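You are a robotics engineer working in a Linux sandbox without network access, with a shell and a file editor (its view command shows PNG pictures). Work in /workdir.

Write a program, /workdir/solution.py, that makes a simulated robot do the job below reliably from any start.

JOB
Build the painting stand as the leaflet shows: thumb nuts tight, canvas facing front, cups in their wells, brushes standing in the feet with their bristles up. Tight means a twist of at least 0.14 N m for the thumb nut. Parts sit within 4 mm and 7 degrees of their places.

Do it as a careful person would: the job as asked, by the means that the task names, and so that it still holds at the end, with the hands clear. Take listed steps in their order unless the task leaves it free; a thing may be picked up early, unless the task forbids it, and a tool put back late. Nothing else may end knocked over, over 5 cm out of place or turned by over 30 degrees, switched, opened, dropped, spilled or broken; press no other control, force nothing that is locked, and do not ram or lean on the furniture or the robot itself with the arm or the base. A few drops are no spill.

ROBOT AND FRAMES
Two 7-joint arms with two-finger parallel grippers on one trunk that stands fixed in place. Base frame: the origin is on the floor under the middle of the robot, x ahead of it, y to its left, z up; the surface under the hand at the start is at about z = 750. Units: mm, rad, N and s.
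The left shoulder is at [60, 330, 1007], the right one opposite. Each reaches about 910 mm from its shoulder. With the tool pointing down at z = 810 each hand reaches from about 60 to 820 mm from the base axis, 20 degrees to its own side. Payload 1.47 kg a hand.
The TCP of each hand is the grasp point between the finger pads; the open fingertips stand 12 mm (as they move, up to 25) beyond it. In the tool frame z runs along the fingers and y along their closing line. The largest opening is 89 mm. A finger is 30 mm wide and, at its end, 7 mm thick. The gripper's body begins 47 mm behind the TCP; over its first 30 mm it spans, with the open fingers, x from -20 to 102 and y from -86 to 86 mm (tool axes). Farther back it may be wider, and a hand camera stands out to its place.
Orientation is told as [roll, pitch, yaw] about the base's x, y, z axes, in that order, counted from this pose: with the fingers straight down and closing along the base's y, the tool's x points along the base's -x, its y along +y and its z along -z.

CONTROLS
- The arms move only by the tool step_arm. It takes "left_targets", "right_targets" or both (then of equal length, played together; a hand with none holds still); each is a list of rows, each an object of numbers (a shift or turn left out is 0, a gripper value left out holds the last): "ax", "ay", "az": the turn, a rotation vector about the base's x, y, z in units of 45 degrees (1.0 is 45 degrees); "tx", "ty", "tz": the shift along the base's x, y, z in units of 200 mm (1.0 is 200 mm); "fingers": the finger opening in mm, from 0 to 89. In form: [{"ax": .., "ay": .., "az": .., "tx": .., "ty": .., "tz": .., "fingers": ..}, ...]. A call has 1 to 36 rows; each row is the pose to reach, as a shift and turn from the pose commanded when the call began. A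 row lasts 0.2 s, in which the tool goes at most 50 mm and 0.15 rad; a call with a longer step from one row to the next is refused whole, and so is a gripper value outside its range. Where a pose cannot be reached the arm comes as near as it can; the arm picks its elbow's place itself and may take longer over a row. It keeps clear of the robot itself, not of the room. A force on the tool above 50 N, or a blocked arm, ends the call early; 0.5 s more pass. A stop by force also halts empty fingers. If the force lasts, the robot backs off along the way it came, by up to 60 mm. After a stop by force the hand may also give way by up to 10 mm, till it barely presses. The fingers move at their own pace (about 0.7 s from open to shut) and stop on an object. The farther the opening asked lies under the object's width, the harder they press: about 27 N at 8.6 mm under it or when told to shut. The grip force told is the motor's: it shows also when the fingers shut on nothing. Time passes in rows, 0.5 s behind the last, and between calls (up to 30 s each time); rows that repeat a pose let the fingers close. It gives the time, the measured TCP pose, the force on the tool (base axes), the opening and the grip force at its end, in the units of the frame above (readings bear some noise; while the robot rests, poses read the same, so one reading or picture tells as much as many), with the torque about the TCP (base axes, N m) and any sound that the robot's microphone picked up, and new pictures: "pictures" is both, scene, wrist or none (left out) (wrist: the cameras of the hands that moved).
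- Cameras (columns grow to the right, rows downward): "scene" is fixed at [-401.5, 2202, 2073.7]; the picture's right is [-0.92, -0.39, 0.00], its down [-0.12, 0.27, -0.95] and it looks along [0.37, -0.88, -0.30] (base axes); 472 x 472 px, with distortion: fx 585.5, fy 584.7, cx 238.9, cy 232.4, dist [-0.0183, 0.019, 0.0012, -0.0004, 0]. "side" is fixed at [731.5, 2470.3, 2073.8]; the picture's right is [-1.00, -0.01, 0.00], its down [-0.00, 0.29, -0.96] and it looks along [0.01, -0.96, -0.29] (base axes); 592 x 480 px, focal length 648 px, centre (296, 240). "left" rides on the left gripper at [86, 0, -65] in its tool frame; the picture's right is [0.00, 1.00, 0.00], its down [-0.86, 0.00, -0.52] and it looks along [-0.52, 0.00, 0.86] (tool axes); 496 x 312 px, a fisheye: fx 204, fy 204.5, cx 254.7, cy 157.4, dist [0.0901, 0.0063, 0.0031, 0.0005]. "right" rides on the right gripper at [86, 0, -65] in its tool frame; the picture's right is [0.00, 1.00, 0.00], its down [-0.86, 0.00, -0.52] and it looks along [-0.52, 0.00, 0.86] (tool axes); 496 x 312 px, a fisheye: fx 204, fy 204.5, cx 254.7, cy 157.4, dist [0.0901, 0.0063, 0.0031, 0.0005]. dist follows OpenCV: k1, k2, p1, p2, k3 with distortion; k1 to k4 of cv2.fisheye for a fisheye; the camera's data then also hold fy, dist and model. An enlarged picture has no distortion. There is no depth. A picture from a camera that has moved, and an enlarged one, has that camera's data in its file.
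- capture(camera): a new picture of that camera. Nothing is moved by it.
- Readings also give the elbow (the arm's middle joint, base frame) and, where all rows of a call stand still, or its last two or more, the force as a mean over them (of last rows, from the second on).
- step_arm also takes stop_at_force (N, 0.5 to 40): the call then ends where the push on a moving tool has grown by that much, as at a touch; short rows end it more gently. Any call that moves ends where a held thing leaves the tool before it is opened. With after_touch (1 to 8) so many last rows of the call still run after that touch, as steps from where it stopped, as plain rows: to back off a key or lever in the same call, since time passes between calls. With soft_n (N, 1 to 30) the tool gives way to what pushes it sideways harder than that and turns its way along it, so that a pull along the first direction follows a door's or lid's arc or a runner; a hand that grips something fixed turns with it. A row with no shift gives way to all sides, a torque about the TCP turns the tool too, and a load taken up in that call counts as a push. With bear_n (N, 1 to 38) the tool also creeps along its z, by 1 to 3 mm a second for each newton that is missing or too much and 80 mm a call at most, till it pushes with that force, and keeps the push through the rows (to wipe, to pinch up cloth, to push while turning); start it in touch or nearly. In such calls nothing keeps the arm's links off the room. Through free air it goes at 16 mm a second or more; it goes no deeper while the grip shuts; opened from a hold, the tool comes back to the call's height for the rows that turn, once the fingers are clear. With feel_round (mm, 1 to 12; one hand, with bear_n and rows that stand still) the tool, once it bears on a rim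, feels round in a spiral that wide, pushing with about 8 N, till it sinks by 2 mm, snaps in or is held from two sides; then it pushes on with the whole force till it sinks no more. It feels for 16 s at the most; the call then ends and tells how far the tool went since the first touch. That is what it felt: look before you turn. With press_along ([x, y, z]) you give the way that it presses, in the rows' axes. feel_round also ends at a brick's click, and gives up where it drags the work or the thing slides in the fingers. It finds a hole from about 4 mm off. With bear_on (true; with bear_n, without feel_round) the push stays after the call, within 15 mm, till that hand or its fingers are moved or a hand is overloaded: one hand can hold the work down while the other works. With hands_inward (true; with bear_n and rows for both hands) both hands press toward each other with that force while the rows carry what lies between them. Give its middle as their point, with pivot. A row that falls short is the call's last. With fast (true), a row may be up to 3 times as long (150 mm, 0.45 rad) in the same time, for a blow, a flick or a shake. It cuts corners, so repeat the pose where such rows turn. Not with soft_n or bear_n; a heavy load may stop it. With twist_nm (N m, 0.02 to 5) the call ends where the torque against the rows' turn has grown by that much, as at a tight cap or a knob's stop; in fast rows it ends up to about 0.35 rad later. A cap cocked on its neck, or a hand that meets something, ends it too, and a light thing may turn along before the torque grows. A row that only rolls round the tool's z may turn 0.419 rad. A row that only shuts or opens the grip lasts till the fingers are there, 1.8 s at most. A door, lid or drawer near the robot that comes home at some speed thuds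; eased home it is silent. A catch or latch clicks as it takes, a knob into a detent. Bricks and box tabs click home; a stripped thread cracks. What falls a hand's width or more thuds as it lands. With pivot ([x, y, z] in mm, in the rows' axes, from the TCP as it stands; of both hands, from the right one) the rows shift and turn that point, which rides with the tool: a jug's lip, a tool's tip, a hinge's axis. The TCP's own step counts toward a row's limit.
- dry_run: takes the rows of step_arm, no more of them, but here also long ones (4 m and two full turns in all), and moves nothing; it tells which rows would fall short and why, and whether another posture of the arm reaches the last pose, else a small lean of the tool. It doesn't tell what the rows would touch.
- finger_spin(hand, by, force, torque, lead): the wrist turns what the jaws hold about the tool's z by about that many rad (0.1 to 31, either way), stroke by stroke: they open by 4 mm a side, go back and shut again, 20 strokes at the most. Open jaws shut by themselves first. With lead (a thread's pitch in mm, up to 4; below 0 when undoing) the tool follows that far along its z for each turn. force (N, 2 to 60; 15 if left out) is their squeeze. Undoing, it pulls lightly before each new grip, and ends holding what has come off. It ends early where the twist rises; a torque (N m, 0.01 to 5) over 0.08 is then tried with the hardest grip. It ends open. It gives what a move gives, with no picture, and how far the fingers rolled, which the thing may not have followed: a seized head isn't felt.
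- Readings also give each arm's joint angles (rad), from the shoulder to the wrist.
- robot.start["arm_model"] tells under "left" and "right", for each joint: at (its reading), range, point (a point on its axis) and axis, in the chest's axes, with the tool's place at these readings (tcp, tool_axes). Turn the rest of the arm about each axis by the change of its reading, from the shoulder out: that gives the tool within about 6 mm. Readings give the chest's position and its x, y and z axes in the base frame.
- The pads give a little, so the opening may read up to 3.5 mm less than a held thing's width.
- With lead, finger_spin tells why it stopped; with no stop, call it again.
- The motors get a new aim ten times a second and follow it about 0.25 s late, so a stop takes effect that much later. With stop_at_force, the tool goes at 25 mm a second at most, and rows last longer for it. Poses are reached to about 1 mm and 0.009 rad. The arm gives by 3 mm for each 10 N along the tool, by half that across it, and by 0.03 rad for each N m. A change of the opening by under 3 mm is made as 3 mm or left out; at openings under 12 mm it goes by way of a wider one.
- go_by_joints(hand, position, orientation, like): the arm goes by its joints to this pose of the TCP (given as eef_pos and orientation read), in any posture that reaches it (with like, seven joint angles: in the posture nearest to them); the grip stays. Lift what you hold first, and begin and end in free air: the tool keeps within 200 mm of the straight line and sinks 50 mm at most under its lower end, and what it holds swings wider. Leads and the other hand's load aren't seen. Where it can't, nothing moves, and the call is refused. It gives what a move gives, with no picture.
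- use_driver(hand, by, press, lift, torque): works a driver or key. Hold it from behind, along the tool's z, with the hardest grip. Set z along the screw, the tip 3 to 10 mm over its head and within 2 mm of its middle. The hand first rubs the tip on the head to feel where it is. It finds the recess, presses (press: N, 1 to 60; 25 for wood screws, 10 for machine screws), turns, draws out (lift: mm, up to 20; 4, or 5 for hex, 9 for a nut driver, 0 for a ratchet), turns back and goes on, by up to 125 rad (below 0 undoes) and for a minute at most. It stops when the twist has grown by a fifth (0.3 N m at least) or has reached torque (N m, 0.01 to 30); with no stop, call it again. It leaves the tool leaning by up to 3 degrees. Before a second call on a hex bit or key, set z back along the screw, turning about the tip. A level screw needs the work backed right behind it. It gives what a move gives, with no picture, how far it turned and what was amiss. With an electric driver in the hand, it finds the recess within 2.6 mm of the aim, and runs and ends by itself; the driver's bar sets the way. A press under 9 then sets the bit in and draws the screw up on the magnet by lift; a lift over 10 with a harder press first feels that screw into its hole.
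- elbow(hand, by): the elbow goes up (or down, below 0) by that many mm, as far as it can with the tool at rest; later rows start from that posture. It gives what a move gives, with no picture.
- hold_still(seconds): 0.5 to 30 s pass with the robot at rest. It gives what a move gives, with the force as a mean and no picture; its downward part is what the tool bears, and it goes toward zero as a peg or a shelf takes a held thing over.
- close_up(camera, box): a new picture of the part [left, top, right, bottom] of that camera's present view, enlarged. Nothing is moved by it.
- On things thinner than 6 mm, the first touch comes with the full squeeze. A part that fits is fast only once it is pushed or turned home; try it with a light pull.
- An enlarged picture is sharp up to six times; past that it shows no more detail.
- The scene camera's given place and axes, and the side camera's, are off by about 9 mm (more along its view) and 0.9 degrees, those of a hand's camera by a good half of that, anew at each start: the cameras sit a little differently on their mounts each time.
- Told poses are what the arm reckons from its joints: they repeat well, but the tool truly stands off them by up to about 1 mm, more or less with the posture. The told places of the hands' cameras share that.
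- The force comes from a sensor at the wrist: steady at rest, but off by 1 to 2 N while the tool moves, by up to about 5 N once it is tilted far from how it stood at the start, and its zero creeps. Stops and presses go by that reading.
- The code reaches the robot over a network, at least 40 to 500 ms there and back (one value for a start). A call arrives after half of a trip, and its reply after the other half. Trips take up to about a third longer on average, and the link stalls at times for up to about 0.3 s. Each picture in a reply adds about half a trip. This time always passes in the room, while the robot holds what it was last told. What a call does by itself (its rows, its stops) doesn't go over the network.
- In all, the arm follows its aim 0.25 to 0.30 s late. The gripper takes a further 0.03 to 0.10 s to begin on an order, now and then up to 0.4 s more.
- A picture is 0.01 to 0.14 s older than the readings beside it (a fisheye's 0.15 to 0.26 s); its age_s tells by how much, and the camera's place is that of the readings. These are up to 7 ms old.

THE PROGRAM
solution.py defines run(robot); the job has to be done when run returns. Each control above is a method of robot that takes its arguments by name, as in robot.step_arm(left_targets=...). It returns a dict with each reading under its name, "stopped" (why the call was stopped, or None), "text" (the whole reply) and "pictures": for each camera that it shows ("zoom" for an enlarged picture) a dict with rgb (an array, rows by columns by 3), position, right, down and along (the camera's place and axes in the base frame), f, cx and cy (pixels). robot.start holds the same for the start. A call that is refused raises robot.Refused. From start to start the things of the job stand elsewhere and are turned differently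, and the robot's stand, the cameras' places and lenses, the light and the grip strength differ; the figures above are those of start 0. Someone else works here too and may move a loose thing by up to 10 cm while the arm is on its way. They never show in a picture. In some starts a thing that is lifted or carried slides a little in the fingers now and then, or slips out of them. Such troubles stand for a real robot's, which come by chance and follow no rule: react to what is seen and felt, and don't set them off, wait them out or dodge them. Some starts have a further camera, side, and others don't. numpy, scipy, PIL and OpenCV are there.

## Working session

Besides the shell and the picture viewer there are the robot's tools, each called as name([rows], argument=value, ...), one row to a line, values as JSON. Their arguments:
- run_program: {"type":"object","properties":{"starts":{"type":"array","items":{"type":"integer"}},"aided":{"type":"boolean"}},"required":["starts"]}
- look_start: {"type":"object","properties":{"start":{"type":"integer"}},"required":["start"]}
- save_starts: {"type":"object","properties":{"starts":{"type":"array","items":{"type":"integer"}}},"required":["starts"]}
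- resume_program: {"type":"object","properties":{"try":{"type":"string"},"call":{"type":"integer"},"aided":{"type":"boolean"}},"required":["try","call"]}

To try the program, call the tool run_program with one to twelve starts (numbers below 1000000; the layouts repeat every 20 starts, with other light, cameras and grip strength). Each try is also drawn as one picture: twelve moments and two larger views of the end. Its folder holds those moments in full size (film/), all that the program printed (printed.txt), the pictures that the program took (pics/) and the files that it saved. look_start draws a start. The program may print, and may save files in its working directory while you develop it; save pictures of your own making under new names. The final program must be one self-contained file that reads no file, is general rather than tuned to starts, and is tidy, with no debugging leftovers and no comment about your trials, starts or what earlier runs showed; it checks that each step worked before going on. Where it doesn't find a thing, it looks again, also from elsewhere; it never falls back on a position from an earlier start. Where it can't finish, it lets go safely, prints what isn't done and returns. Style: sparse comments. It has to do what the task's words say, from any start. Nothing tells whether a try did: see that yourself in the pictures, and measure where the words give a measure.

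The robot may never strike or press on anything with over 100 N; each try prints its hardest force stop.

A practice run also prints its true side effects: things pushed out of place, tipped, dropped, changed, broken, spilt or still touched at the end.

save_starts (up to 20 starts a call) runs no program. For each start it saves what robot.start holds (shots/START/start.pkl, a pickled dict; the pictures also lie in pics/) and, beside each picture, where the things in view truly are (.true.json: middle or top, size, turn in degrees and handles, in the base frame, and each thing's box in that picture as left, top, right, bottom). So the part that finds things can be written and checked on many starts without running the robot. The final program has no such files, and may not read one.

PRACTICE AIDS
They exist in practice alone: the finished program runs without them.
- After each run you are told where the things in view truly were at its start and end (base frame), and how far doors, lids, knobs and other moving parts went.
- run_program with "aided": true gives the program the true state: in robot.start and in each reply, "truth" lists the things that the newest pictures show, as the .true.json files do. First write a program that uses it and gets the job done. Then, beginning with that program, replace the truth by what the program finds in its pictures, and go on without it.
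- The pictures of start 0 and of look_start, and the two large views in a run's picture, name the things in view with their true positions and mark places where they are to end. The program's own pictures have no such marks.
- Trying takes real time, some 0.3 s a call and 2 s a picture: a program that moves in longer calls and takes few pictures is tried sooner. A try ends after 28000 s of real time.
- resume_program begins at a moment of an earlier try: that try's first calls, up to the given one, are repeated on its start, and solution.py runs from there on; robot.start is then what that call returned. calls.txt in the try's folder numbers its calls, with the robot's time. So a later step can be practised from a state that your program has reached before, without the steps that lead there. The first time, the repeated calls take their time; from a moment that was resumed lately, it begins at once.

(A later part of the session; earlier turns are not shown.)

```bash
cd /workdir && cat src/40_kin.py src/45_arm.py
```

```text
# ---------------------------------------------------------------- arms

TOOL_DOWN = np.diag([-1.0, 1.0, -1.0])
CAMERA = pose((86.4, 0, -64.5), turn(-31.1 * DEG * Y) @ np.c_[Y, -X, Z])
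OPEN = 89.0


def tip_of(width):
    """How far the fingertips stand beyond the TCP; they swing on links of 55 mm."""
    return 12 + np.sqrt(55 ** 2 - (width / 2 - 9) ** 2) - 42


def finger_boxes(width):
    tip, w = tip_of(width), width / 2
    spans = [((-15.5, 15.5), (w, w + 7.5), (tip - 10, tip)), ((-15.5, 15.5), (w, w + 14), (tip - 39, tip - 9)),
             ((-15.5, 15.5), (min(w + 1, 30), w + 22), (tip - 68, tip - 39)), ((-9, 9), (w + 10, w + 43), (tip - 100, tip - 54))]
    return Boxes.spans(*[(x, (side * y[0], side * y[1]), z) for x, y, z in spans for side in (-1, 1)])


PALM = (Boxes.spans(((-27, 27), (-52, 52), (-90, -46)), ((-37, 37), (-50, 56), (-175, -90)),
                    ((-57, -30), (-17, 17), (-118, -81)))
        + Boxes([(0, 0, -15)], [(13, 13, 13)]).at(CAMERA) + Boxes([(58, 0, -106)], [(34, 6, 6)], [turn(-32 * DEG * Y)]))


def hand_boxes(width):
    return finger_boxes(width) + PALM


def blind_boxes(width):
    """What the hand hides from its own camera."""
    return finger_boxes(width).grown(0.5) + PALM[[0]]


def placed(boxes, poses):
    """The boxes at each of many poses."""
    R = poses[:, :3, :3]
    return Boxes(boxes.centre @ R.transpose(0, 2, 1) + poses[:, None, :3, 3], np.tile(boxes.half, (len(poses), 1)),
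                 (R[:, None] @ boxes.axes).reshape(-1, 3, 3))


def gaps_at(boxes, poses, obstacles, limit=30.0):
    """Per pose and box, the distance to the obstacles."""
    return np.concatenate([placed(boxes, poses[i:i + 100]).gaps(obstacles, limit) for i in range(0, len(poses), 100)]
                          + [np.zeros(0)]).reshape(len(poses), len(boxes))


class Chain:
    """Kinematics of one arm, for many postures at once."""

    RADII = np.array([65, 65, 65, 65, 72, 66, 58, 56, 56, 58, 62, 68, 56, 44, 42, 42.0])
    EASY = np.array([0.7, -0.3, -0.3, 2.0, 0.0, 1.3, 0.0])

    def __init__(self, model, chest):
        self.at = np.array(model['at'])
        self.low, self.high = np.array(model['range']).T
        self.low[5], self.high[5], self.high[3] = max(self.low[5], -1.3), min(self.high[5], 2.6), min(self.high[3], 2.95)
        self.point = apply(chest, model['point'])
        self.axis = unit(model['axis']) @ chest[:3, :3].T
        self.home = chest @ pose(model['tcp'], np.array(model['tool_axes']).T)
        self.skew = cross(np.eye(3)[None], self.axis[:, None])

    def forward(self, q):
        d = (np.atleast_2d(q) - self.at)[..., None, None]
        turns = np.eye(3) + np.sin(d) * self.skew + (1 - np.cos(d)) * (self.skew @ self.skew)
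        R, t = np.tile(np.eye(3), (len(d), 1, 1)), np.zeros((len(d), 3))
        points, axes = np.empty((2, len(d), 7, 3))
        for j in range(7):
            points[:, j], axes[:, j] = R @ self.point[j] + t, R @ self.axis[j]
            R = R @ turns[:, j]
            t = points[:, j] - R @ self.point[j]
        T = np.tile(np.eye(4), (len(d), 1, 1))
        T[:, :3, :3], T[:, :3, 3] = R @ self.home[:3, :3], R @ self.home[:3, 3] + t
        return T, points, axes

    def spheres(self, q):
        """Tool poses, and the centres of spheres that cover the links."""
        T, p, a = self.forward(q)
        shoulder, upper, elbow, wrist = p[:, 0], p[:, 2], p[:, 3], p[:, 4]
        fore = wrist + a[:, 4] * ((elbow - wrist) * a[:, 4]).sum(1, keepdims=True)
        back = [T[:, :3, 3] - d * T[:, :3, 2] for d in (255, 220, 190)]
        return T, np.stack([shoulder + s * (upper - shoulder) for s in (0, 0.3, 0.6, 0.9)] + [elbow]
                           + [fore + s * (wrist - fore) for s in np.linspace(0, 1, 7)] + [(wrist + back[0]) / 2] + back, 1)

    def jacobian(self, q):
        T, p, a = self.forward(q)
        return T, np.concatenate([cross(a, T[:, None, :3, 3] - p) / 300, a], 2).transpose(0, 2, 1)

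    def solve(self, goals, q, steps=30, ease=0.0):
        """Postures for the goals, from q on by least motion; ease also relaxes them."""
        q = np.array(q, float)
        for step in range(steps + 1):
            T, J = self.jacobian(q)
            error = np.c_[(goals[:, :3, 3] - T[:, :3, 3]) / 300,
                          Rotation.from_matrix(goals[:, :3, :3] @ T[:, :3, :3].transpose(0, 2, 1)).as_rotvec()]
            if step == steps or (not ease and norm(error).max() < 1e-3):
                break
            drift = np.zeros_like(q)
            if ease and step < steps - 4:
                drift = np.clip(-ease * (self.strain(q + 1e-4, False) - self.strain(q, False)) / 1e-4, -0.2, 0.2)
            rest = error - (J @ drift[..., None])[..., 0]
            change = drift + (J.transpose(0, 2, 1) @ np.linalg.solve(
                J @ J.transpose(0, 2, 1) + 2e-3 * np.eye(6), rest[..., None]))[..., 0]
            q = np.clip(q + change / np.maximum(np.abs(change).max(1, keepdims=True) / 0.5, 1), self.low, self.high)
        return q, norm(error) < 4e-3

    def strain(self, q, total=True):
        room = np.minimum(q - self.low, self.high - q)
        each = 3 * np.exp(-room / 0.18) + (q - self.EASY) ** 2 * (0.06, 0.1, 0.1, 0.03, 0.04, 0.05, 0)
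        return each.sum(-1) if total else each

    def postures(self, goals, near):
        """Several postures for each goal, with their costs."""
        seeds = [near] + [np.r_[arm, wrist, roll] for arm in ((0.7, -0.3, -0.3, 2.0), (0.0, 0.6, -0.9, 1.6))
                          for wrist in ((0, 1.3), (1.3, 1.0), (-1.3, 1.0), (0, -0.5)) for roll in (-1.7, 1.7)]
        q, ok = self.solve(np.repeat(goals, len(seeds), 0), np.tile(seeds, (len(goals), 1)), 32, 0.6)
        agility = np.linalg.svd(self.jacobian(q)[1], compute_uv=False)[:, -1]
        cost = np.where(ok, self.strain(q) + np.maximum(0.3 / (agility + 0.01) - 1.2, 0), np.inf)
        return q.reshape(len(goals), -1, 7), cost.reshape(len(goals), -1)

    def follow(self, poses, q):
        """The postures that rows through these poses would lead to from each q, and whether they do."""
        path, good = [], np.ones(len(q), bool)
        for T in poses:
            q, ok = self.solve(np.broadcast_to(T, (len(q), 4, 4)), q, 8)
            good &= ok & (np.minimum(q - self.low, self.high - q).min(1) > 0.1)
            path.append(q)
        return np.stack(path, 1), good


def between(A, B, step=30.0, swing=0.13):
    """Poses from A (left out) to B."""
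    twist = twist_between(A, B)
    count = int(max(np.ceil(norm(twist[:3]) / step), np.ceil(norm(twist[3:]) / swing), 1))
    return [nudged(A, twist * (k + 1) / count) for k in range(count)]


def raised(T, by):
    return pose(by * Z) @ T


class Trouble(Exception):
    """A step did not work out; the message says how."""


class NoWay(Trouble):
    pass


class Arm:
    """One arm: its last readings, the pose that it was last told, and what it holds."""

    def __init__(self, rig, name, start):
        self.rig, self.name = rig, name
        self.side = 1 if name == 'left' else -1
        self.chain = Chain(start['arm_model'][name], pose(start['chest position'], np.array(start['chest axes']).T))
        self.eye, self.lens = Eye(), start['pictures'][name]
        self.load = self.hold = self.station = None
        self.read(start)
        self.aim = self.T.copy()

    def read(self, reply):
        def get(key):
            return np.array(reply[f'{self.name}_{key}'], float)
        self.T = pose(get('eef_pos'), Rotation.from_euler('xyz', get('orientation')).as_matrix() @ TOOL_DOWN)
        self.q, self.width = get('joint angles'), float(get('width'))
        self.force, self.torque = get('wrist_force'), get('ft_torque')
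        if self.load:
            self.load.T = self.T @ self.hold

    @property
    def other(self):
        return self.rig.arms[1 - self.rig.arms.index(self)]

    @property
    def boxes(self):
        return hand_boxes(self.width) + (self.load.kind.solid.at(self.hold) if self.load else Boxes())

    def ask(self, control, **arguments):
        robot = self.rig.robot
        try:
            return getattr(robot, control)(**arguments)
        except robot.Refused as refusal:
            raise Trouble(f'{control} was refused: {refusal}') from None

    def call(self, control, **arguments):
        reply = self.ask(control, **arguments)
        for arm in self.rig.arms:
            arm.read(reply)
        self.station = None
        return reply

    def rows(self, poses, fingers=None, **options):
        """Plays the poses; gives why that was stopped, or None."""
        for first in range(0, len(poses), 36):
            rows = []
            for T in poses[first:first + 36]:
                twist = twist_between(self.aim, T)
                rows.append(dict(zip(('tx', 'ty', 'tz', 'ax', 'ay', 'az'),
                                     np.r_[twist[:3] / 200, twist[3:] / (45 * DEG)].tolist())))
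                if fingers is not None:
                    rows[-1]['fingers'] = float(np.clip(fingers, 0, OPEN))
            reply = self.call('step_arm', **{f'{self.name}_targets': rows}, **options)
            drifts = reply['stopped'] or 'bear_n' in options or 'soft_n' in options
            self.aim = self.T.copy() if drifts else T.copy()
            if reply['stopped']:
                return reply['stopped']
        return None

    def move(self, T, step=30.0, **options):
        return self.rows(between(self.aim, T, step), **options)

    def shift(self, T, **options):
        """A fine move to T that also makes up for part of the arm's present miss."""
        return self.move(nudged(T, 0.5 * twist_between(self.T, self.aim)), **options)

    def grip(self, opening):
        self.rows([self.aim], fingers=opening)

    def rest(self, seconds=0.5):
        self.call('hold_still', seconds=seconds)

    def swing(self, q):
        T = self.chain.forward(q)[0][0]
        angles = Rotation.from_matrix(T[:3, :3] @ TOOL_DOWN).as_euler('xyz')
        reply = self.call('go_by_joints', hand=self.name, position=T[:3, 3].tolist(), orientation=angles.tolist(),
                          like=q.tolist())
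        self.aim = self.T.copy() if reply['stopped'] else T
        return reply['stopped']

    def picture(self, points=None):
        """The whole view, or a close-up of what it shows of the points."""
        if points is None:
            picture = self.ask('capture', camera=self.name)['pictures'][self.name]
        else:
            whole = View(self.lens, Station(self.eye, self.T @ CAMERA, Boxes()))
            uv = whole.project(points)
            uv = uv[whole.inside(uv, -20)]
            if not len(uv):
                return None
            size = np.array(whole.rgb.shape[1::-1])
            half = np.clip(np.ptp(uv, axis=0).max() / 2 + 4, size[0] / 12, size[1] / 2)
            middle = np.clip((uv.min(0) + uv.max(0)) / 2, half, size - half)
            box = np.r_[middle - half, middle + half].round().astype(int).tolist()
            picture = self.ask('close_up', camera=self.name, box=box)['pictures']['zoom']
        if self.station is None:
            self.station = Station(self.eye, camera_pose(picture), blind_boxes(self.width).at(self.T))
        return View(picture, self.station)
```

```bash
cd /workdir && cat src/50_plan.py
```

```text
# ---------------------------------------------------------------- planning

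class Part:
    def __init__(self, kind, T):
        self.kind, self.T, self.built = kind, T, False

    @property
    def boxes(self):
        return self.kind.solid.at(self.T)

    @property
    def place(self):
        return self.T[:3, 3]


class Room:
    """All that one arm has to keep clear of. The other arm counts at the given postures."""

    def __init__(self, arm, without=(), postures=None):
        self.arm, other = arm, arm.other
        self.things = Boxes.join([arm.rig.fixed] + [p.boxes for p in arm.rig.parts
                                                    if p not in without and p is not arm.load])
        self.boxes, self.balls, self.radii = self.things, np.zeros((0, 3)), np.zeros(0)
        postures = [other.q] if postures is None else postures
        if len(postures):
            poses, balls = other.chain.spheres(np.array(postures))
            self.boxes += placed(other.boxes, poses)
            self.balls, self.radii = balls.reshape(-1, 3), np.tile(Chain.RADII, len(poses))

    def links(self, q):
        """How far the links stay from it all, per posture."""
        balls = self.arm.chain.spheres(q)[1][:, 4:]
        radii = Chain.RADII[4:]
        gap = (self.boxes.distance(balls.reshape(-1, 3)).min(1).reshape(len(balls), -1) - radii).min(1)
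        mutual = norm(balls[:, :, None] - self.balls) - radii[:, None] - self.radii
        return np.minimum(gap, mutual.min((1, 2), initial=99) - 10)

    def gaps(self, q, body):
        """How far the links, and the boxes that ride on the tool, stay from it all and from the arm itself."""
        poses, balls = self.arm.chain.spheres(q)
        local = (balls[:, :11] - poses[:, None, :3, 3]) @ poses[:, :3, :3]
        own = body.distance(local.reshape(-1, 3)).min(1).reshape(len(q), -1) - Chain.RADII[:11] + 10
        gap = np.minimum(np.minimum(self.links(q) - 5, own.min(1)), gaps_at(body, poses, self.boxes).min(1))
        if len(self.balls):
            local = (self.balls - poses[:, None, :3, 3]) @ poses[:, :3, :3]
            theirs = body.distance(local.reshape(-1, 3)).min(1).reshape(len(q), -1) - self.radii - 8
            gap = np.minimum(gap, theirs.min(1))
        return gap


def route(arm, goal, room):
    """Postures that lead to the goal by straight moves of the joints, or None."""
    chain, body = arm.chain, arm.boxes
    ends = np.array([arm.q, goal])
    ends_at = chain.forward(ends)[0]
    end_gaps = room.gaps(ends, body)
    reach = norm(body.corners()).max()
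    low = np.minimum(ends_at[:, :2, 3].min(0) - 30, arm.rig.middle[:2] - (150, 450))
    high = np.maximum(ends_at[:, :2, 3].max(0) + 30, arm.rig.middle[:2] + (150, 450))

    def clear(q):
        poses = chain.forward(q)[0]
        off = norm(poses[:, None, :3, 3] - ends_at[:, :3, 3])
        need = np.minimum((np.minimum(end_gaps - 1, 0.7 * end_gaps) + 0.15 * off).min(1), 20)
        over_table = ((poses[:, :2, 3] > low) & (poses[:, :2, 3] < high)).all(1)
        return (room.gaps(q, body) > need) & (over_table | (arm.load is None))

    def passable(a, b):
        poses, balls = chain.spheres(np.linspace(a, b, 7))
        length = max(norm(np.diff(balls, axis=0)).sum(0).max(), norm(np.diff(poses[:, :3, 3], axis=0)).sum()
                     + reach * sum(norm(twist_between(A, B)[3:]) for A, B in zip(poses, poses[1:])))
        q = np.linspace(a, b, int(length / 14) + 3)[1:-1]
        return all(clear(part).all() for part in (q[2::5], q) if len(part))

    nodes, known = ends, {}
    random = np.random.default_rng(0)
    for scatter in (0, 0.15, 0.35, 0.7, None):
        cost = np.abs((nodes[:, None] - nodes) * (1, 1, 1, 1, 0.7, 0.7, 0.5)).max(2) + 0.25 * norm(nodes[:, None] - nodes) + 0.6
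        for _ in range(60):
            for (i, j), good in known.items():
                if not good:
                    cost[i, j] = cost[j, i] = 0
            before = dijkstra(cost, indices=1, return_predecessors=True)[1]
            if before[0] < 0:
                break
            path = [0]
            while path[-1] != 1:
                path.append(before[path[-1]])
            for edge in zip(path, path[1:]):
                if edge not in known:
                    known[edge] = passable(*nodes[list(edge)])
                if not known[edge]:
                    break
            else:
                return nodes[path[1:]]
        if scatter is None:
            return None
        q = np.repeat(np.linspace(arm.q, goal, 5), 8, 0)
        q = np.clip(q + scatter * random.normal(size=q.shape), chain.low + 0.15, chain.high - 0.15)
        poses = chain.forward(q)[0]
        poses[:, :3, 3] += np.tile([(0, 0, 40), (0, 0, 90), (0, 0, 160), (-30, 0, 240), (-70, 0, 40), (-90, 0, 140),
                                    (-30, 110 * arm.side, 60), (-60, 200 * arm.side, 150)], (5, 1))
        q = np.clip(chain.solve(poses, q, 8)[0], chain.low + 0.1, chain.high - 0.1)
        nodes = np.r_[nodes, q[clear(q)]]


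def travel(arm, goal):
    path = route(arm, goal, Room(arm))
    if path is None:
        raise NoWay(f'the {arm.name} arm finds no free way')
    for q in path:
        pieces = int(np.abs((q - arm.q) * (1, 1, 1, 1, 0.7, 0.7, 0.35)).max() / 1.0) + 1
        for stop in np.linspace(arm.q, q, pieces + 1)[1:]:
            if arm.swing(stop):
                raise Trouble(f'the {arm.name} arm was stopped on its way')


def reachable(arm, poses, room, near):
    """For each pose the postures that keep the links clear, with their costs."""
    q, cost = arm.chain.postures(poses, near)
    found = np.isfinite(cost)
    if found.any():
        gap = room.links(q[found])
        cost[found] += np.where(gap > 12, np.maximum(40 - gap, 0) / 30, np.inf)
    return q, cost


def strides(q, near):
    return np.abs(q - near) @ (0.25, 0.25, 0.2, 0.2, 0.15, 0.15, 0.06)


def sphere_of_eyes(elevations, distances, step=22.5):
    return np.array([d * np.array([np.cos(e) * np.cos(a), np.cos(e) * np.sin(a), np.sin(e)])
                     for d in distances for e in np.array(elevations) * DEG for a in np.arange(0, 360, step) * DEG])


def vantages(arm, spot, eyes, costs, room, sights=None):
    """Postures, best first, that put the camera at one of the eyes and show the spot."""
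    order = np.argsort(costs)[:70]
    poses, total = [], []
    for k in order[np.isfinite(costs[order])]:
        along = unit(spot - eyes[k])
        right = unit(cross(Z, along))
        for roll in (0, 35, -35, 80, -80, 180):
            for dip in (0, -22):
                camera = np.c_[right, cross(along, right), along] @ turn(roll * DEG * Z) @ turn(dip * DEG * X)
                poses.append(pose(eyes[k], camera) @ inv(CAMERA))
                total.append(costs[k] + 0.002 * abs(roll) + 0.005 * abs(dip))
    if not poses:
        return
    poses, total = np.array(poses), np.array(total)
    total += 0.6 * angle(poses[:, :3, 2], -Z) ** 2
    body = hand_boxes(OPEN)
    found = []
    for batch in np.array_split(np.argsort(total), len(total) // 40 + 1):
        batch = batch[gaps_at(body, poses[batch], room.boxes).min(1) > 18]
        if sights is not None:
            batch = [k for k in batch if blind_boxes(OPEN).at(poses[k]).hides(sights, apply(poses[k], CAMERA[:3, 3])).mean() < 0.3]
        if len(batch):
            q, cost = reachable(arm, poses[batch], room, arm.q)
            cost += strides(q, arm.q)
            best = cost.argmin(1)
            q, cost = q[np.arange(len(q)), best], 0.5 * cost.min(1) + total[batch]
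            found += [(c, p) for c, p, gap in zip(cost, q, room.gaps(q, body)) if np.isfinite(c) and gap > 12]
        if len(found) >= 16:
            yield from (p for _, p in sorted(found, key=lambda f: f[0]))
            found = []
    yield from (p for _, p in sorted(found, key=lambda f: f[0]))


def in_sight(part, spots, radius, eyes, blind):
    """Per eye, how much of the part's edges near the spots is in view."""
    amounts = []
    for eye in eyes:
        P, _, out, weight, kind = part.kind.seen_from(apply(inv(part.T), eye), 600)
        P = apply(part.T, P + 0.3 * out)
        near = norm(P[:, None] - spots).min(1) < radius
        amounts.append((weight * np.where(kind == 1, 0.3, 1))[near][~blind.hides(P[near], eye)].sum())
    return np.array(amounts)


def grid_on(faces, axis, spacing, most):
    """Points in the middle plane of a pinch."""
    points = []
    for centre, half in zip(faces.centre, faces.half):
        counts = [1 if k == axis else int(min(2 * h / spacing, most)) // 2 * 2 + 1 for k, h in enumerate(half)]
        points += [centre + half * p for p in itertools.product(*[(2 * np.arange(n) + 1) / n - 1 for n in counts])]
    return np.array(points)


@functools.cache
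def grasps_of(kind):
    """Tool poses in the part's frame, with widths, middles of the touch, and costs."""
    found = []
    for axis, faces in kind.pinches:
        across, u, v = np.roll(np.eye(3), -axis, 0)
        width = 2 * faces.half[0, axis]
        patch, sites = grid_on(faces, axis, 1.5, 70), grid_on(faces, axis, 10, 24)
        patch = patch[::len(patch) // 1200 * 2 + 1]
        if len(sites) > 45:
            sites = grid_on(faces, axis, 18, 8)
        for t in np.arange(0, 360, 7.5 if len(sites) < 10 else 15) * DEG:
            along = np.cos(t) * u + np.sin(t) * v
            tips = (sites[:, None] + np.array([-6, -3, 0, 3, 6, 10, 14])[:, None] * along).reshape(-1, 3)
            depth, aside = (tips @ along)[:, None] - patch @ along, (tips @ cross(across, along))[:, None] - patch @ cross(across, along)
            touch = (depth > 0) & (depth < 30) & (np.abs(aside) < 15)
            count = touch.sum(1) + 1e-9
            middle = touch @ patch / count[:, None]
            lever = np.sqrt(np.maximum(touch @ norm(patch) ** 2 / count - norm(middle) ** 2, 0.01))
            bite, lopsided = (touch * depth).sum(1) / count, np.abs((touch * aside).sum(1)) / count
            cost = 4 / lever + 3 / (bite + 0.01) + (lopsided / 11) ** 2
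            good = (count > 2) & (bite > 1.3)
            for k in np.nonzero(good & (cost < cost[good].min(initial=9) + 2))[0]:
                found += [(pose(tips[k] - tip_of(width) * along, np.c_[cross(s * across, along), s * across, along]),
                           width, middle[k], cost[k] + 0.5 * kind.weight * norm(middle[k]) / lever[k]) for s in (1, -1)]
    poses, widths, middles, costs = (np.array(c) for c in zip(*found))
    free = gaps_at(PALM, poses, kind.solid, 8).min(1) > 5
    return poses[free], widths[free], middles[free], costs[free]


def opening_for(width):
    return width + 10


def hand_costs(poses, widths, boxes):
    """What it costs to have the open hand this close to the boxes; endless where it would touch."""
    costs = np.zeros(len(poses))
    for width in np.unique(widths):
        which = np.nonzero(widths == width)[0]
        body = hand_boxes(opening_for(width))
        for some, least, fine in ((slice(0, 2), 1.2, 4.0), (slice(2, 4), 1.5, 5.0), (slice(4, None), 4.0, 14.0)):
            which = which[np.isfinite(costs[which])]
            gap = gaps_at(body[some], poses[which], boxes, fine).min(1, initial=fine)
            costs[which] += np.where(gap > least, ((fine - gap) / (fine - least)) ** 2, np.inf)
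    return costs


class Plan:
    """How one arm takes a part and brings it to a goal that it nears from above by the stroke."""

    def __init__(self, arm, part, start, grasp, width, goal, stroke):
        self.arm, self.part, self.start, self.grasp = arm, part, start, grasp
        self.width, self.goal, self.stroke = width, goal, stroke
        self.pick = self.put = self.ways = None


def way_out(T, width, boxes):
    """A shift that takes the open hand clear from T, or None."""
    back = -T[:3, 2]
    body = hand_boxes(opening_for(width))
    shifts = [45 * unit(w) for w in (back, back + Z, Z, back * (1, 1, 0) + 0.3 * Z, back * (1, 1, 0) + 1e-3 * Z)]
    gaps = gaps_at(body, np.array([pose(s * shift) @ T for shift in shifts for s in (0.2, 0.45, 0.7, 1)]), boxes, 10)
    gaps = gaps.min(1).reshape(len(shifts), -1)
    good = np.nonzero((gaps.min(1) > 1.0) & (gaps[:, -1] > 5))[0]
    return shifts[good[np.argmax(gaps[good, -1] - 0.3 * good)]] if len(good) else None


def plans(rig, part, goals, stroke, building):
    """Plans, best first, to bring the part to one of the goals."""
    kind = part.kind
    grasps, widths, middles, base = grasps_of(kind)
    turns = np.array(kind.turns)
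    rooms = [Room(arm, [part], []) for arm in rig.arms]
    things = rooms[0].things + kind.props.at(part.T)
    ends = [part.T @ turns, (np.array(goals)[:, None] @ turns).reshape(-1, 4, 4)]
    costs = []
    for frames in ends:
        tilt = np.arccos(np.clip(-frames[:, 2, :3] @ grasps[:, :3, 2].T, -1, 1))
        roll = np.abs(frames[:, 2, :3] @ grasps[:, :3, 1].T)
        costs.append(np.where((tilt < 91 * DEG) & (roll < 0.75), 0.7 * tilt ** 2 + 4 * roll ** 2, np.inf))
    if building:
        costs[1] += kind.fancy(turns[:, None] @ grasps, middles @ turns[:, :3, :3].transpose(0, 2, 1))
    tilt_bound = base + costs[0].min(0) + costs[1].min(0)
    for frames, cost, lifts in zip(ends, costs, ((0,), np.linspace(0, stroke, int(stroke / 45) + 2))):
        for lift in lifts:
            hopeful = base + costs[0].min(0) + costs[1].min(0) < min(tilt_bound.min() + 12, 99)
            i, g = np.nonzero(np.isfinite(cost) & hopeful)
            near = things[things.distance(frames[:, :3, 3]).min(0) < 330]
            cost[i, g] += hand_costs(raised(frames[i] @ grasps[g], lift), widths[g], near) * (0.3 if lift else 1)
            cost[:, ~hopeful] = np.inf
    bound = base + costs[0].min(0) + costs[1].min(0)
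    options = []
    for arm, room in zip(rig.arms, rooms):
        if arm.load not in (None, part):
            continue
        totals = []
        for frames, cost in zip(ends, costs):
            i, g = np.nonzero(np.isfinite(cost + bound))
            total = np.full(cost.shape, np.inf)
            if len(i):
                order = np.argsort(cost[i, g] + bound[g])
                i, g = i[order], g[order]
                poses = frames[i] @ grasps[g]
                keys = np.c_[poses[:, :3, 1:3].reshape(-1, 6) / 0.3, poses[:, :3, 3] / 90].round()
                _, first, group = np.unique(keys, axis=0, return_index=True, return_inverse=True)
                ease = np.full(len(first), np.inf)
                tried = np.argsort(first)[:110]
                ease[tried] = reachable(arm, poses[first[tried]], room, arm.q)[1].min(1)
                total[i, g] = cost[i, g] + 0.6 * ease[group.ravel()]
            totals.append(total)
        for _ in range(3):
            i, j = totals[0].argmin(0), totals[1].argmin(0)
            total = base + totals[0].min(0) + totals[1].min(0)
            options += [(total[g], room, g, i[g], j[g]) for g in np.argsort(total)[:60] if np.isfinite(total[g])]
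            totals[1][j, np.arange(len(j))] = np.inf
    for cost, room, g, i, j in sorted(options, key=lambda o: o[0])[:120]:
        S = turns[j % len(turns)]
        plan = Plan(room.arm, part, ends[0][i] @ inv(S), S @ grasps[g], widths[g], goals[j // len(turns)], stroke)
        if complete(plan, room, things):
            dev.log('plan', kind.name, room.arm.name, 'cost %.2f base %.2f' % (cost, base[g]), 'touch', middles[g] @ S[:3, :3].T, 'w', widths[g], 'pick z', (plan.start @ plan.grasp)[:3, 2], 'put z', (plan.goal @ plan.grasp)[:3, 2], 'x', (plan.goal @ plan.grasp)[:3, 0], 'q', plan.pick, plan.put)
            yield plan


def posture_for(room, poses, near):
    """The best posture at the first pose from which rows can follow all the others."""
    arm = room.arm
    q, cost = reachable(arm, poses[0][None], room, near)
    q, cost = q[np.isfinite(cost)], cost[np.isfinite(cost)]
    if not len(q):
        return None
    path, good = arm.chain.follow([T for A, B in zip(poses, poses[1:]) for T in between(A, B)], q)
    good &= room.links(path.reshape(-1, 7)).reshape(len(q), -1).min(1) > 8
    cost = cost + strides(q, near) + 0.5 * arm.chain.strain(path).max(1)
    return q[np.where(good, cost, np.inf).argmin()] if good.any() else None


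def complete(plan, room, things):
    """Fills in the ways and postures of a plan; tells whether all of them exist."""
    pick, put = plan.start @ plan.grasp, plan.goal @ plan.grasp
    solid = plan.part.kind.solid
    plan.ways = way_out(pick, plan.width, things + solid.at(plan.start)), way_out(put, plan.width, things + solid.at(plan.goal))
    if plan.ways[0] is None or plan.ways[1] is None:
        return False
    sweep = np.array(between(put, raised(put, plan.stroke + HOVER), 15) + between(pick, raised(pick, LIFT), 15))
    if not np.isfinite(hand_costs(sweep, np.full(len(sweep), plan.width), things)).all():
        return False
    plan.pick = posture_for(room, [pose(plan.ways[0]) @ pick, pick, raised(pick, LIFT)], plan.arm.q)
    if plan.pick is not None:
        plan.put = posture_for(room, [raised(put, plan.stroke + HOVER), put, pose(plan.ways[1]) @ put], plan.pick)
    return plan.put is not None


LIFT, HOVER = 40.0, 20.0
```

```bash
cd /workdir && cat src/60_look.py src/70_act.py dev.py build.py off.py e0.py e1.py
```

```text
# ---------------------------------------------------------------- looking

class Rig:
    """The robot and what it knows of the room."""

    def __init__(self, robot):
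        self.robot = robot
        self.arms = [Arm(self, name, robot.start) for name in HANDS]
        self.parts, self.beam = [], None
        self.fixed = self.hiding = self.middle = None

    def furnish(self):
        """Sets out the board, the jig and the leaflet's easel around the beam."""
        self.middle = self.beam.place.copy()
        easel = Boxes.spans(((0, 60), (-235, 335), (0, 320))).at(pose((158, 0, -BOARD), turn(27 * DEG * Y)))
        around = Boxes.spans(((-127, 127), (-416, 426), (-30, 0)), ((-31, 31), (-47, 47), (-5, 12)),
                             ((-25, 25), (-127, 127), (-5, 12)), ((160, 380), (-235, 335), (-30, 0)),
                             ((230, 380), (-235, 335), (-30, 110)), ((-2000, 2000), (-2000, 2000), (-500, -BOARD)))
        trunk = Boxes.spans(((-80, 60), (-70, 70), (700, 1560)), *[((-10, 130), (y - 70, y + 70), (700, 1000)) for y in (-330, 330)])
        level = pose(self.middle, turn(turn_of(self.beam.T)[2] * Z))
        self.fixed = (around + easel).at(level) + trunk
        self.hiding = Boxes.spans(*[span for s in (-1, 1) for span in (((s * 25, s * 30), (-45, 45), (-5, 11)),
                                                                       ((-24, 24), (s * 121, s * 126), (-5, 11)))],
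                                  ((-126, 126), (-415, 425), (-30, -1.5))).at(level)

    def blind(self, *parts):
        """What can hide these parts."""
        return Boxes.join([self.hiding] + [p.kind.opaque.at(p.T) for p in self.parts if p not in parts])


BOARD = 12.0


def park(arm):
    spot = np.array([300, 400 * arm.side, arm.rig.middle[2] + 330])
    if norm(arm.T[:3, 3] - spot) < 30:
        return
    poses = np.array([pose(spot, turn(t * DEG * Z) @ TOOL_DOWN) for t in (0, 60, -60, 120, -120)])
    q, cost = reachable(arm, poses, Room(arm), arm.q)
    travel(arm, q.reshape(-1, 7)[(cost + 2 * strides(q, arm.q)).argmin()])


def visit(arm, postures):
    """Goes to the first of the postures that a way leads to; tells whether there was one."""
    for q in itertools.islice(postures, 3):
        try:
            travel(arm, q)
            return True
        except NoWay:
            pass
    return False


def calibrate(arm):
    """Finds how the camera sits on its mount, from views of the beam with the hand turned in many ways."""
    rig, side = arm.rig, arm.side
    beam, views = rig.beam, []
    top = apply(beam.T, BEAM_TOP * Z)
    park(arm.other)
    room = Room(arm)
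    for azimuth, elevation, roll, dip in ((180, 85, 0, -20), (180, 35, 0, 0), (110, 40, 0, 0), (90, 88, 0, -20), (180, 70, 180, 0)):
        a, e = side * azimuth * DEG, elevation * DEG
        along = -np.array([np.cos(e) * np.cos(a), np.cos(e) * np.sin(a), np.sin(e)])
        right = unit(cross(Z, along))
        camera = np.c_[right, cross(along, right), along] @ turn(roll * DEG * Z) @ turn(dip * DEG * X)
        q, cost = reachable(arm, np.array([pose(top - far * along, camera) @ inv(CAMERA) for far in (210, 250, 290)]), room, arm.q)
        q, cost = q.reshape(-1, 7), (cost + strides(q, arm.q) + np.arange(3)[:, None]).ravel()
        cost[room.gaps(q, arm.boxes) < 30] = np.inf
        if visit(arm, (q[k] for k in np.argsort(cost) if np.isfinite(cost[k]))):
            views += [arm.picture(apply(beam.T, Boxes.spans(((-24, 24), y, (0, 32))).corners())) for y in ((-120, 0), (0, 120))]
            body = Body(beam.kind, beam.T, (8, 8, 4, 0.01, 0.01, 0.02))
            fit([body], views, rig.blind(beam), 10 if len(views) < 7 else 5, mounts=True)
            beam.T = body.T
            dev.log('calibrate', arm.name, twist_between(np.eye(4), arm.eye.mount) * (1, 1, 1, 1e3, 1e3, 1e3), beam.place, body.score)
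    body = Body(beam.kind, beam.T, (8, 8, 4, 0.002, 0.002, 0.02))
    traces = fit([body], views, rig.blind(beam), 1.5, (0.4, 0.001), True)
    dev.draw('calibrate', traces, views)
    dev.log('calibrated', arm.name, twist_between(np.eye(4), arm.eye.mount) * (1, 1, 1, 1e3, 1e3, 1e3), body.T[:3, 3], turn_of(body.T) * 1e3, body.score, np.array([v.station.sway[:3] for v in views[::2]]).tolist().__len__(), [v.station.sway[:3].round(1).tolist() for v in views[::2]])
    if len(views) < 6 or body.score < 0.6:
        raise Trouble(f'the {arm.name} camera could not be lined up on the base beam')
    beam.T = body.T


def around(spot, radius):
    return spot + radius * np.r_[np.eye(3), -np.eye(3)]


def pictures_of(arm, *groups):
    return [view for view in (arm.picture(points) for points in groups) if view]


# ---------------------------------------------------------------- handling

def take(plan):
    arm, part = plan.arm, plan.part
    rig = arm.rig
    park(arm.other)
    travel(arm, plan.pick)
    arm.grip(OPEN)
    touch = apply(plan.start @ plan.grasp, tip_of(plan.width) * Z)
    views = pictures_of(arm, part.boxes.corners(), around(touch, 25))
    body = Body(part.kind, plan.start, (3, 3, 0.7, 0.01, 0.01, 0.03))
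    traces = fit([body], views, rig.blind(part), 4)
    dev.draw('take', traces, views)
    dev.log('take', part.kind.name, twist_between(plan.start, body.T) * (1, 1, 1, 1e3, 1e3, 1e3), body.score)
    part.T = body.T
    at = part.T @ plan.grasp
    arm.rows([pose(plan.ways[0]) @ at] * 2, fingers=opening_for(plan.width))
    stopped = arm.move(at, stop_at_force=8)
    dev.log('down', stopped, twist_between(at, arm.T), arm.force, arm.width)
    arm.grip(max(plan.width - 9, 0))
    dev.log('gripped', arm.width, arm.force, arm.torque)
    arm.load, arm.hold = part, inv(arm.T) @ part.T
    arm.hold[1, 3] = inv(plan.grasp)[1, 3]
    arm.move(raised(arm.aim, LIFT), 15)
    dev.log('lifted', arm.width, arm.force, arm.torque)


def watch(arm, targets, spots, postures):
    """Brings the other hand's camera to where it shows the spots best."""
    rig, other = arm.rig, arm.other
    spot = spots.mean(0)
    spread = norm(spots - spot).max()
    eyes = spot + sphere_of_eyes((15, 30, 48), np.array([160, 230]) + 0.3 * spread)
    room = Room(other, postures=postures)
    eyes = eyes[room.boxes.distance(eyes).min(1) > 35]
    hand = hand_boxes(arm.width).at(arm.T)
    cost = norm(eyes - spot) / 150 + 0.001 * norm(eyes - other.chain.point[0])
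    for group in ([arm.load], targets):
        seen = sum(in_sight(p, spots, 30, eyes, rig.blind(p) + hand) for p in group)
        cost -= 1.5 * np.log((seen + 1) / (seen.max() + 1))
    own = unit(spot - apply(arm.T, CAMERA[:3, 3]))
    ways = unit(spot - eyes)
    cost += 2 * (ways @ own) ** 2 + 1.5 * (unit(ways[:, :2]) @ own[:2]) ** 2
    return visit(other, vantages(other, spot, eyes, cost, room, spots))


def measure(arm, targets, spots, watched, reach):
    rig, part = arm.rig, arm.load
    groups = [around(spot, 22) for spot in spots] + [np.r_[part.boxes.corners(), around(spots.mean(0), 60)]]
    views = pictures_of(arm, *groups)
    if watched:
        views += pictures_of(arm.other, *groups)
        arm.other.station.blind = blind_boxes(arm.other.width).at(arm.other.T) + hand_boxes(arm.width).at(arm.T)
    held = Body(part.kind, part.T, (2, 0.4, 2, 0.005, 0.03, 0.005), arm.T[:3, :3])
    bodies = [held] + [Body(p.kind, p.T, (1.5, 1.5, 1.5, 0.002, 0.002, 0.003)) for p in targets]
    arm.station.firm = True
    traces = fit(bodies, views, rig.blind(part, *targets), reach, (1.5, 0.003))
    dev.draw('measure', traces, views, len(groups))
    dev.log('measure', [(twist_between(p.T, b.T) * (1, 1, 1, 1e3, 1e3, 1e3)).round(2).tolist() + [round(float(b.score), 2)] for p, b in zip([part] + targets, bodies)], views[-1].station.sway * (1, 1, 1, 1e3, 1e3, 1e3))
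    for p, body in zip([part] + targets, bodies):
        p.T = body.T
    arm.hold = inv(arm.T) @ part.T
import pickle, time, os
from PIL import Image
np.set_printoptions(precision=2, suppress=True, linewidth=200)
class Dev:
    def __init__(s):
        s.calls = 0; s.clock = 0; s.n = 0; s.t0 = time.time(); s.file = 'log.txt'; s.text = ''
    def log(s, *a):
        t = ' '.join(('%.2f' % x if isinstance(x, float) else str(x)) for x in a)
        t = '[%d %.0fs c%.0f] %s' % (s.calls, s.clock, time.process_time(), t)
        if s.file is None: print(t)
        else: open(s.file, 'a').write(t + '\n')
    def wrap(s, robot):
        class R:
            start, Refused = robot.start, robot.Refused
            def __getattr__(r, name):
                def f(**k):
                    s.calls += 1
                    try: reply = getattr(robot, name)(**k)
                    except robot.Refused as e:
                        s.log('REFUSED', name, e); raise
                    s.clock = reply.get('clock', s.clock); s.text = reply.get('text', '')
                    opts = {a: b for a, b in k.items() if not a.endswith('targets') and a not in ('like',)}
                    if s.file: open('texts.txt', 'a').write('#%d %s %s\n%s\n' % (s.calls, name, opts, s.text if name not in ('capture', 'close_up') else ''))
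                    return reply
                return f
        return R()
    def draw(s, name, traces, views, cols=4):
        ims = []
        for v in views:
            im = np.ascontiguousarray(v.rgb).copy()
            for t in traces:
                if t.view is v:
                    m = t.misses()[0]; ok = ((np.abs(m) < np.maximum(1.3, .25 * t.scale)[:, None]) * t.merit).max(1) > 0.15
                    for (x, y), o in zip(v.project(apply(t.body.T, t.P)), ok):
                        cv2.circle(im, (int(x * 16), int(y * 16)), 16, (0, 255, 0) if o else (255, 0, 255), -1, cv2.LINE_AA, 4)
            ims.append(im[::-1, ::-1])
        if not ims: return
        cols = min(cols, len(ims)); h = max(i.shape[0] for i in ims)
        M = np.zeros((-(-len(ims) // cols) * h, cols * 496, 3), np.uint8)
        for k, i in enumerate(ims): M[k // cols * h:k // cols * h + i.shape[0], k % cols * 496:k % cols * 496 + i.shape[1]] = i
        Image.fromarray(M).save('d%04d_%s.jpg' % (s.calls, name), quality=88)
    def keep(s, name, thing):
        class P(pickle.Pickler):
            def persistent_id(p, o):
                if isinstance(o, Kind): return ('kind', o.name)
                if type(o).__name__ == 'R': return ('robot', '')
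                if isinstance(o, type) and globals().get(o.__name__) is o: return ('class', o.__name__)
        P(open('k%04d_%s.pkl' % (s.calls, name), 'wb')).dump(thing)
    def load(s, path, robot=None):
        class U(pickle.Unpickler):
            def persistent_load(u, p): return KIT[p[1]] if p[0] == 'kind' else globals()[p[1]] if p[0] == 'class' else robot
        return U(open(path, 'rb')).load()
dev = Dev()
"""python3 build.py [final | extra.py]"""
import sys,glob,re
arg=sys.argv[1] if len(sys.argv)>1 else ''
s=''.join(open(f).read() for f in sorted(glob.glob('/workdir/src/*.py')))
if arg=='final':
    s=''.join(l for l in s.splitlines(True) if not re.match(r'\s*dev\.',l))
else:
    s+='\n\n'+open('/workdir/dev.py').read()+('\n\n'+open(arg).read() if arg else '')
open(sys.argv[2] if len(sys.argv)>2 else '/workdir/solution.py','w').write(s)
import os,sys,types,json,glob
os.environ['OMP_NUM_THREADS']=os.environ['OPENBLAS_NUM_THREADS']='1'
os.system('python3 /workdir/build.py "" /tmp/sol%d.py'%os.getpid());exec(compile(open('/tmp/sol%d.py'%os.getpid()).read(),'/tmp/sol%d.py'%os.getpid(),'exec'))
dev.file=None
K=(1,1,1,1e3,1e3,1e3)
NAMES={'canvas clamp':'clamp','canvas ledge':'ledge','cross foot':'foot','head rail':'rail','height block':'block','middle mast':'mast','oil dipper cup':'cup','short detail brush':'brush','small landscape canvas':'canvas','thick washer':'washer','upright post':'post'}
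def truth(i):
    seen={}
    for f in glob.glob(f'/workdir/shots/{i%20}/pics/*.true.json'):
        for t in json.load(open(f))['things']: seen[(NAMES.get(t['name'],t['name']),tuple(t['centre']))]=t
    out=[(n,np.array(c,float)) for n,c in seen]
    b=[c for n,c in out if n=='ledge'][0]+(33,-295,-7)
    return out+[('beam',b),('brush',b+(-111,0,10))]
def offline(i): return Rig(types.SimpleNamespace(start=pickle.load(open(f'/workdir/shots/{i}/start.pkl','rb'))))
def start0(rig):
    Rz=lambda a:turn([0,0,a*DEG])
    lie=np.c_[X,Z,-Y]
    P=lambda n,p,R=None:Part(KIT[n],pose(p,R))
    rig.beam=P('beam',(525,20,762));rig.beam.built=True
    rig.parts=[rig.beam,P('ledge',(492,315,769)),P('mast',(561,310,773),lie@Rz(90)),P('post',(602,309,775),lie),P('post',(642,309,775),lie),
      P('brush',(414,20,772),lie),P('brush',(638,20,772),lie),P('foot',(469,-230,775),Rz(90)),P('foot',(517,-230,775),Rz(90)),P('clamp',(574,-230,769)),P('canvas',(638,-230,812)),
      P('washer',(420,-155,771)),P('washer',(420,-210,771)),P('nut',(417,-280,769.5)),P('nut',(425,455,762),turn([-.6,0,0])),P('cup',(550,-365,776)),P('cup',(620,-365,776)),
      P('block',(486,-401,777),Rz(12)),P('block',(356,-364,766),Rz(-101)@turn([0,90*DEG,0])),P('rail',(368,247,763),Rz(10)@turn([0,-.2,0]))]
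    rig.furnish()
def of(rig,n): return [p for p in rig.parts if p.kind.name==n]
exec(open('/workdir/e0.py').read())
K=(1,1,1,1e3,1e3,1e3)
def hover(plan,targets,seat,spots,gap=4):
    arm,part=plan.arm,plan.part
    travel(arm,plan.put)
    sp=lambda: apply(raised(seat(),plan.stroke),spots)
    measure(arm,targets,sp()+HOVER/2*Z,False,5)
    arm.move(raised(seat(),plan.stroke+gap)@inv(arm.hold))
    put=seat()@inv(arm.hold)
    path=arm.chain.follow(between(arm.T,put)+between(put,pose(plan.ways[1])@put),arm.q[None])[0][0]
    w=watch(arm,targets,sp(),[arm.q]+list(path))
    dev.log('watched',w,arm.other.T[:3,3],arm.other.T[:3,2])
    for k in range(3):
        measure(arm,targets,sp()+gap/2*Z,w,3 if k==0 else 1.2)
        want=raised(seat(),plan.stroke+gap)
        e=apply(want,spots)-apply(part.T,spots)
        dev.log('off',e.tolist().__len__(),e.ravel(),twist_between(part.T,want)*K)
        if norm(e[:,:2]).max()<0.35 and norm(twist_between(part.T,want)[3:])<0.007: break
        arm.shift(want@inv(arm.hold))
def down(plan,seat,force=6):
    arm,part=plan.arm,plan.part
    arm.rest();f0=arm.force.copy()
    left=part.place[2]-seat()[2,3]
    s=arm.move(raised(arm.aim,-left-2),10,stop_at_force=force)
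    dev.log('descent',s and s[:16],'left',float(part.place[2]-seat()[2,3]),arm.force-f0,arm.torque)
    return part.place[2]-seat()[2,3]
def release(plan):
    arm,part=plan.arm,plan.part
    arm.grip(opening_for(plan.width));arm.load=None;part.built=True
    dev.log('released',arm.width,arm.force)
    arm.move(pose(plan.ways[1])@arm.aim)
    views=pictures_of(arm,part.boxes.corners())
    arm.other.station=None
    views+=pictures_of(arm.other,part.boxes.corners())
    bs=[Body(p.kind,p.T,(2,2,3,.02,.02,.02)) for p in (part,arm.rig.beam)]
    tr=fit(bs,views,arm.rig.blind(part,arm.rig.beam),3,(1.5,.003));dev.draw('after',tr,views)
    dev.log('after',twist_between(np.eye(4),inv(bs[1].T)@bs[0].T)*K,bs[0].score,bs[1].T[:3,3])
    part.T=arm.rig.beam.T@inv(bs[1].T)@bs[0].T
def first(rig,part,seat,stroke): return next(plans(rig,part,[seat()],stroke,True))
def resume(robot,path,n):
    r=dev.wrap(robot);x=dev.load('/workdir/runs/'+path,r);dev.calls=n
    rig=x[0] if isinstance(x,tuple) else x
    for a in rig.arms: a.read(robot.start);a.station=None
    rig.furnish()
    return x
def feel(plan,seat,force=10,r=2):
    arm,part=plan.arm,plan.part;T0=arm.T.copy()
    s=arm.rows([arm.aim]*2,bear_n=force,feel_round=r,press_along=[0,0,-1])
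    dev.log('feel',s and s[28:-44],twist_between(T0,arm.T)*K,'left',float(part.place[2]-seat()[2,3]),arm.force)
    return part.place[2]-seat()[2,3]
def wiggle(arm,push=1.5,r=0.9,n=14):
    A=arm.T.copy()
    ps=[pose((r*(k+2)/n*np.cos(k*1.3),r*(k+2)/n*np.sin(k*1.3),-push))@A for k in range(n)]+[raised(A,-push)]
    arm.rows(ps)
    dev.log('wiggle',twist_between(A,arm.T)*K,arm.force)
def insert(plan,targets,seat,spots,tol=1.5,force=5):
    arm,part=plan.arm,plan.part
    for k in range(7):
        left=down(plan,seat,force)
        if left<tol: return True
        lvl=lambda:raised(seat(),part.place[2]-seat()[2,3])
        measure(arm,targets,apply(lvl(),spots),True,2)
        want=lvl();e=apply(want,spots)-apply(part.T,spots)
        dev.log('stuck',e.ravel(),twist_between(part.T,want)*K)
        if k%2==0: arm.shift(raised(want,1.0)@inv(arm.hold))
        else: wiggle(arm)
    return False
def do(rig,part,targets,seat,stroke,spots,**k):
    plan=first(rig,part,seat,stroke)
    take(plan);hover(plan,targets,seat,np.array(spots,float))
    dev.keep('hover',(rig,plan))
    if not insert(plan,targets,seat,np.array(spots,float),**k): raise SystemExit
    release(plan);dev.keep(part.kind.name,rig)
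def peek(arm,spot,az,el,far=130,r=20):
    a,e=az*DEG,el*DEG
    eyes=spot+np.array([far*np.array([np.cos(e)*np.cos(a),np.cos(e)*np.sin(a),np.sin(e)])])
    if visit(arm,vantages(arm,spot,eyes,np.zeros(1),Room(arm))):
        v=arm.picture(around(spot,r));dev.keep('peek',v);Image.fromarray(v.rgb[::-1,::-1]).save('p%04d.png'%dev.calls)
def inspect(arm,part):
    rig=arm.rig;park(arm.other);views=[];room=Room(arm);spot=part.place.copy();ways=[]
    far=150+norm(part.kind.high)*.6
    for k in range(2):
        eyes=spot+sphere_of_eyes((40,60,80),(far,))
        seen=in_sight(part,spot[None],999,eyes,rig.blind(part))
        cost=-2*np.log((seen+1)/(seen.max()+1))+sum(3*np.maximum(unit(eyes-spot)@w-.5,0) for w in ways)
        if visit(arm,vantages(arm,spot,eyes,cost,room,part.boxes.corners())):
            views+=pictures_of(arm,np.r_[part.boxes.corners(),around(spot,25)]);ways.append(unit(views[-1].station.T[:3,3]-spot))
    b=Body(part.kind,part.T);tr=fit([b],views,rig.blind(part),8);dev.draw('inspect',tr,views)
    dev.log('inspect',twist_between(part.T,b.T)*K,b.score);part.T=b.T
def on_posts(rig,offset):
    def seat():
        tops=np.array([apply(p.T,89*Z) for p in of(rig,'post')]);y=unit((tops[0]-tops[1])*(1,1,0))
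        T=pose(tops.mean(0),np.c_[cross(y,Z),y,Z])@pose(offset)
        T[2,3]=rig.beam.T[2,3]+offset[2];return T
    return seat
```

```bash
cd /workdir && python3 tl.py | head -80; ls pics v | head -80; ls runs; cat tl.py
```

```text
== canvas clamp [168.0, 49.0, 14.0] {'yaw', 'box', 'tilt', 'foot_top_z', 'centre', 'name', 'size'}
  0 [574, -230, 769] y-90 t0
  1 [574, -280, 769] y-90 t0
  2 [624, -230, 769] y-90 t0
  3 [574, -180, 769] y-90 t0
  4 [530, -532, 765] y177 t18
  5 [674, -530, 767] y-15 t13
  6 [474, -230, 769] y-90 t0
  7 [524, -280, 769] y-90 t0
  8 [574, -330, 769] y-90 t0
  9 [674, -130, 769] y-90 t0
  10 [574, -330, 769] y-90 t0
  11 [474, -180, 769] y-90 t0
  12 [574, -280, 769] y-90 t0
  13 [574, -230, 769] y-90 t0
  14 [574, -280, 769] y-90 t0
  15 [574, -180, 769] y-90 t0
  16 [674, -280, 769] y-90 t0
  17 [623, -546, 764] y14 t18
  18 [442, -444, 765] y-169 t11
  19 [524, -330, 769] y-90 t0
== canvas ledge [248.0, 55.0, 14.0] {'yaw', 'box', 'tilt', 'foot_top_z', 'centre', 'name', 'size'}
  0 [492, 315, 769] y-90 t0
  1 [492, 265, 769] y-90 t0
  2 [542, 315, 769] y-90 t0
  3 [492, 365, 769] y-90 t0
  4 [442, 215, 769] y-90 t0
  5 [492, 215, 769] y-90 t0
  6 [392, 315, 769] y-90 t0
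  7 [442, 265, 769] y-90 t0
  8 [492, 215, 769] y-90 t0
  9 [591, 415, 769] y-90 t0
  10 [492, 215, 769] y-90 t0
  11 [392, 365, 769] y-90 t0
  12 [492, 265, 769] y-90 t0
  13 [492, 315, 769] y-90 t0
  14 [492, 265, 769] y-90 t0
  15 [492, 365, 769] y-90 t0
  16 [592, 265, 769] y-90 t0
  17 [492, 215, 769] y-90 t0
  18 [392, 315, 769] y-90 t0
  19 [442, 215, 769] y-90 t0
== cross foot [18.0, 160.0, 26.0] {'yaw', 'box', 'tilt', 'foot_top_z', 'centre', 'name', 'size'}
  0 [469, -230, 775] y0 t0 | [517, -230, 775] y0 t0
  1 [460, -289, 775] y0 t0 | [726, -385, 763] y-162 t0
  2 [519, -230, 775] y0 t0 | [763, -362, 763] y26 t0
  3 [469, -180, 775] y0 t0 | [517, -180, 775] y0 t0
  4 [419, -330, 775] y0 t0 | [467, -330, 775] y0 t0
  5 [360, -193, 763] y9 t0 | [735, -371, 763] y119 t0
  6 [369, -230, 775] y0 t0 | [417, -230, 775] y0 t0
  7 [305, -257, 763] y-171 t0 | [467, -280, 775] y0 t0
  8 [469, -330, 775] y0 t0 | [572, -563, 763] y-99 t0
  9 [569, -130, 775] y0 t0 | [617, -130, 775] y0 t0
  10 [469, -330, 775] y0 t0 | [517, -330, 775] y0 t0
  11 [369, -180, 775] y0 t0 | [417, -180, 775] y0 t0
  12 [469, -280, 775] y0 t0 | [517, -280, 775] y0 t0
  13 [469, -230, 775] y0 t0 | [614, -472, 759] y84 t90
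  14 [336, -214, 759] y148 t90 | [517, -280, 775] y0 t0
  15 [469, -180, 775] y0 t0 | [517, -180, 775] y0 t0
  16 [569, -280, 775] y0 t0 | [617, -280, 775] y0 t0
  17 [469, -330, 775] y0 t0 | [517, -330, 775] y0 t0
  18 [251, -209, 763] y-2 t0 | [417, -230, 775] y0 t0
  19 [419, -330, 775] y0 t0 | [467, -330, 775] y0 t0
== head rail [168.0, 24.0, 12.0] {'yaw', 'box', 'tilt', 'foot_top_z', 'centre', 'name', 'size'}
  0 [368, 247, 763] y100 t14
  1 [396, 232, 768] y-81 t0
  2 [431, 222, 765] y78 t19
  3 [355, 387, 756] y101 t0
  4 [350, 232, 768] y106 t0
  5 [357, 45, 756] y-83 t0
  6 [283, 342, 766] y112 t14
  7 [315, 195, 763] y-108 t11
  8 [374, 190, 766] y129 t9
  9 [520, 385, 768] y-90 t0
  10 [351, 203, 756] y-75 t0
  11 [268, 344, 763] y103 t13
  12 [376, 202, 766] y55 t10
  13 [399, 312, 768] y-104 t0
  14 [420, 235, 768] y-90 t0
  15 [382, 249, 766] y-117 t12
pics:

v:
a.png
all0.png
all1.png
all2.png
all3.png
b.png
c.png
s0.png
002_start0
003_start0
004_start0
005_start0
006_start1
006_start2
006_start3
007_start0
008_start0
009_start0
010_start0
011_start0
012_start0
import json,glob,sys
from collections import defaultdict
D=defaultdict(list)
for i in range(20):
    seen={}
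    for f in glob.glob(f'shots/{i}/pics/*.true.json'):
        for t in json.load(open(f))['things']:
            seen[(t['name'],tuple(t['centre']))]=t
    for (n,c),t in sorted(seen.items()):
        D[n].append((i,t))
for n in D:
    print('==',n,D[n][0][1]['size'], set(k for _,t in D[n] for k in t))
    by=defaultdict(list)
    for i,t in D[n]: by[i].append(f"{[int(c) for c in t['centre']]} y{t['yaw']:.0f} t{t['tilt']}")
    for i in by: print(' ',i,' | '.join(by[i]))Exception ignored on flushing sys.stdout:
BrokenPipeError: [Errno 32] Broken pipe
```

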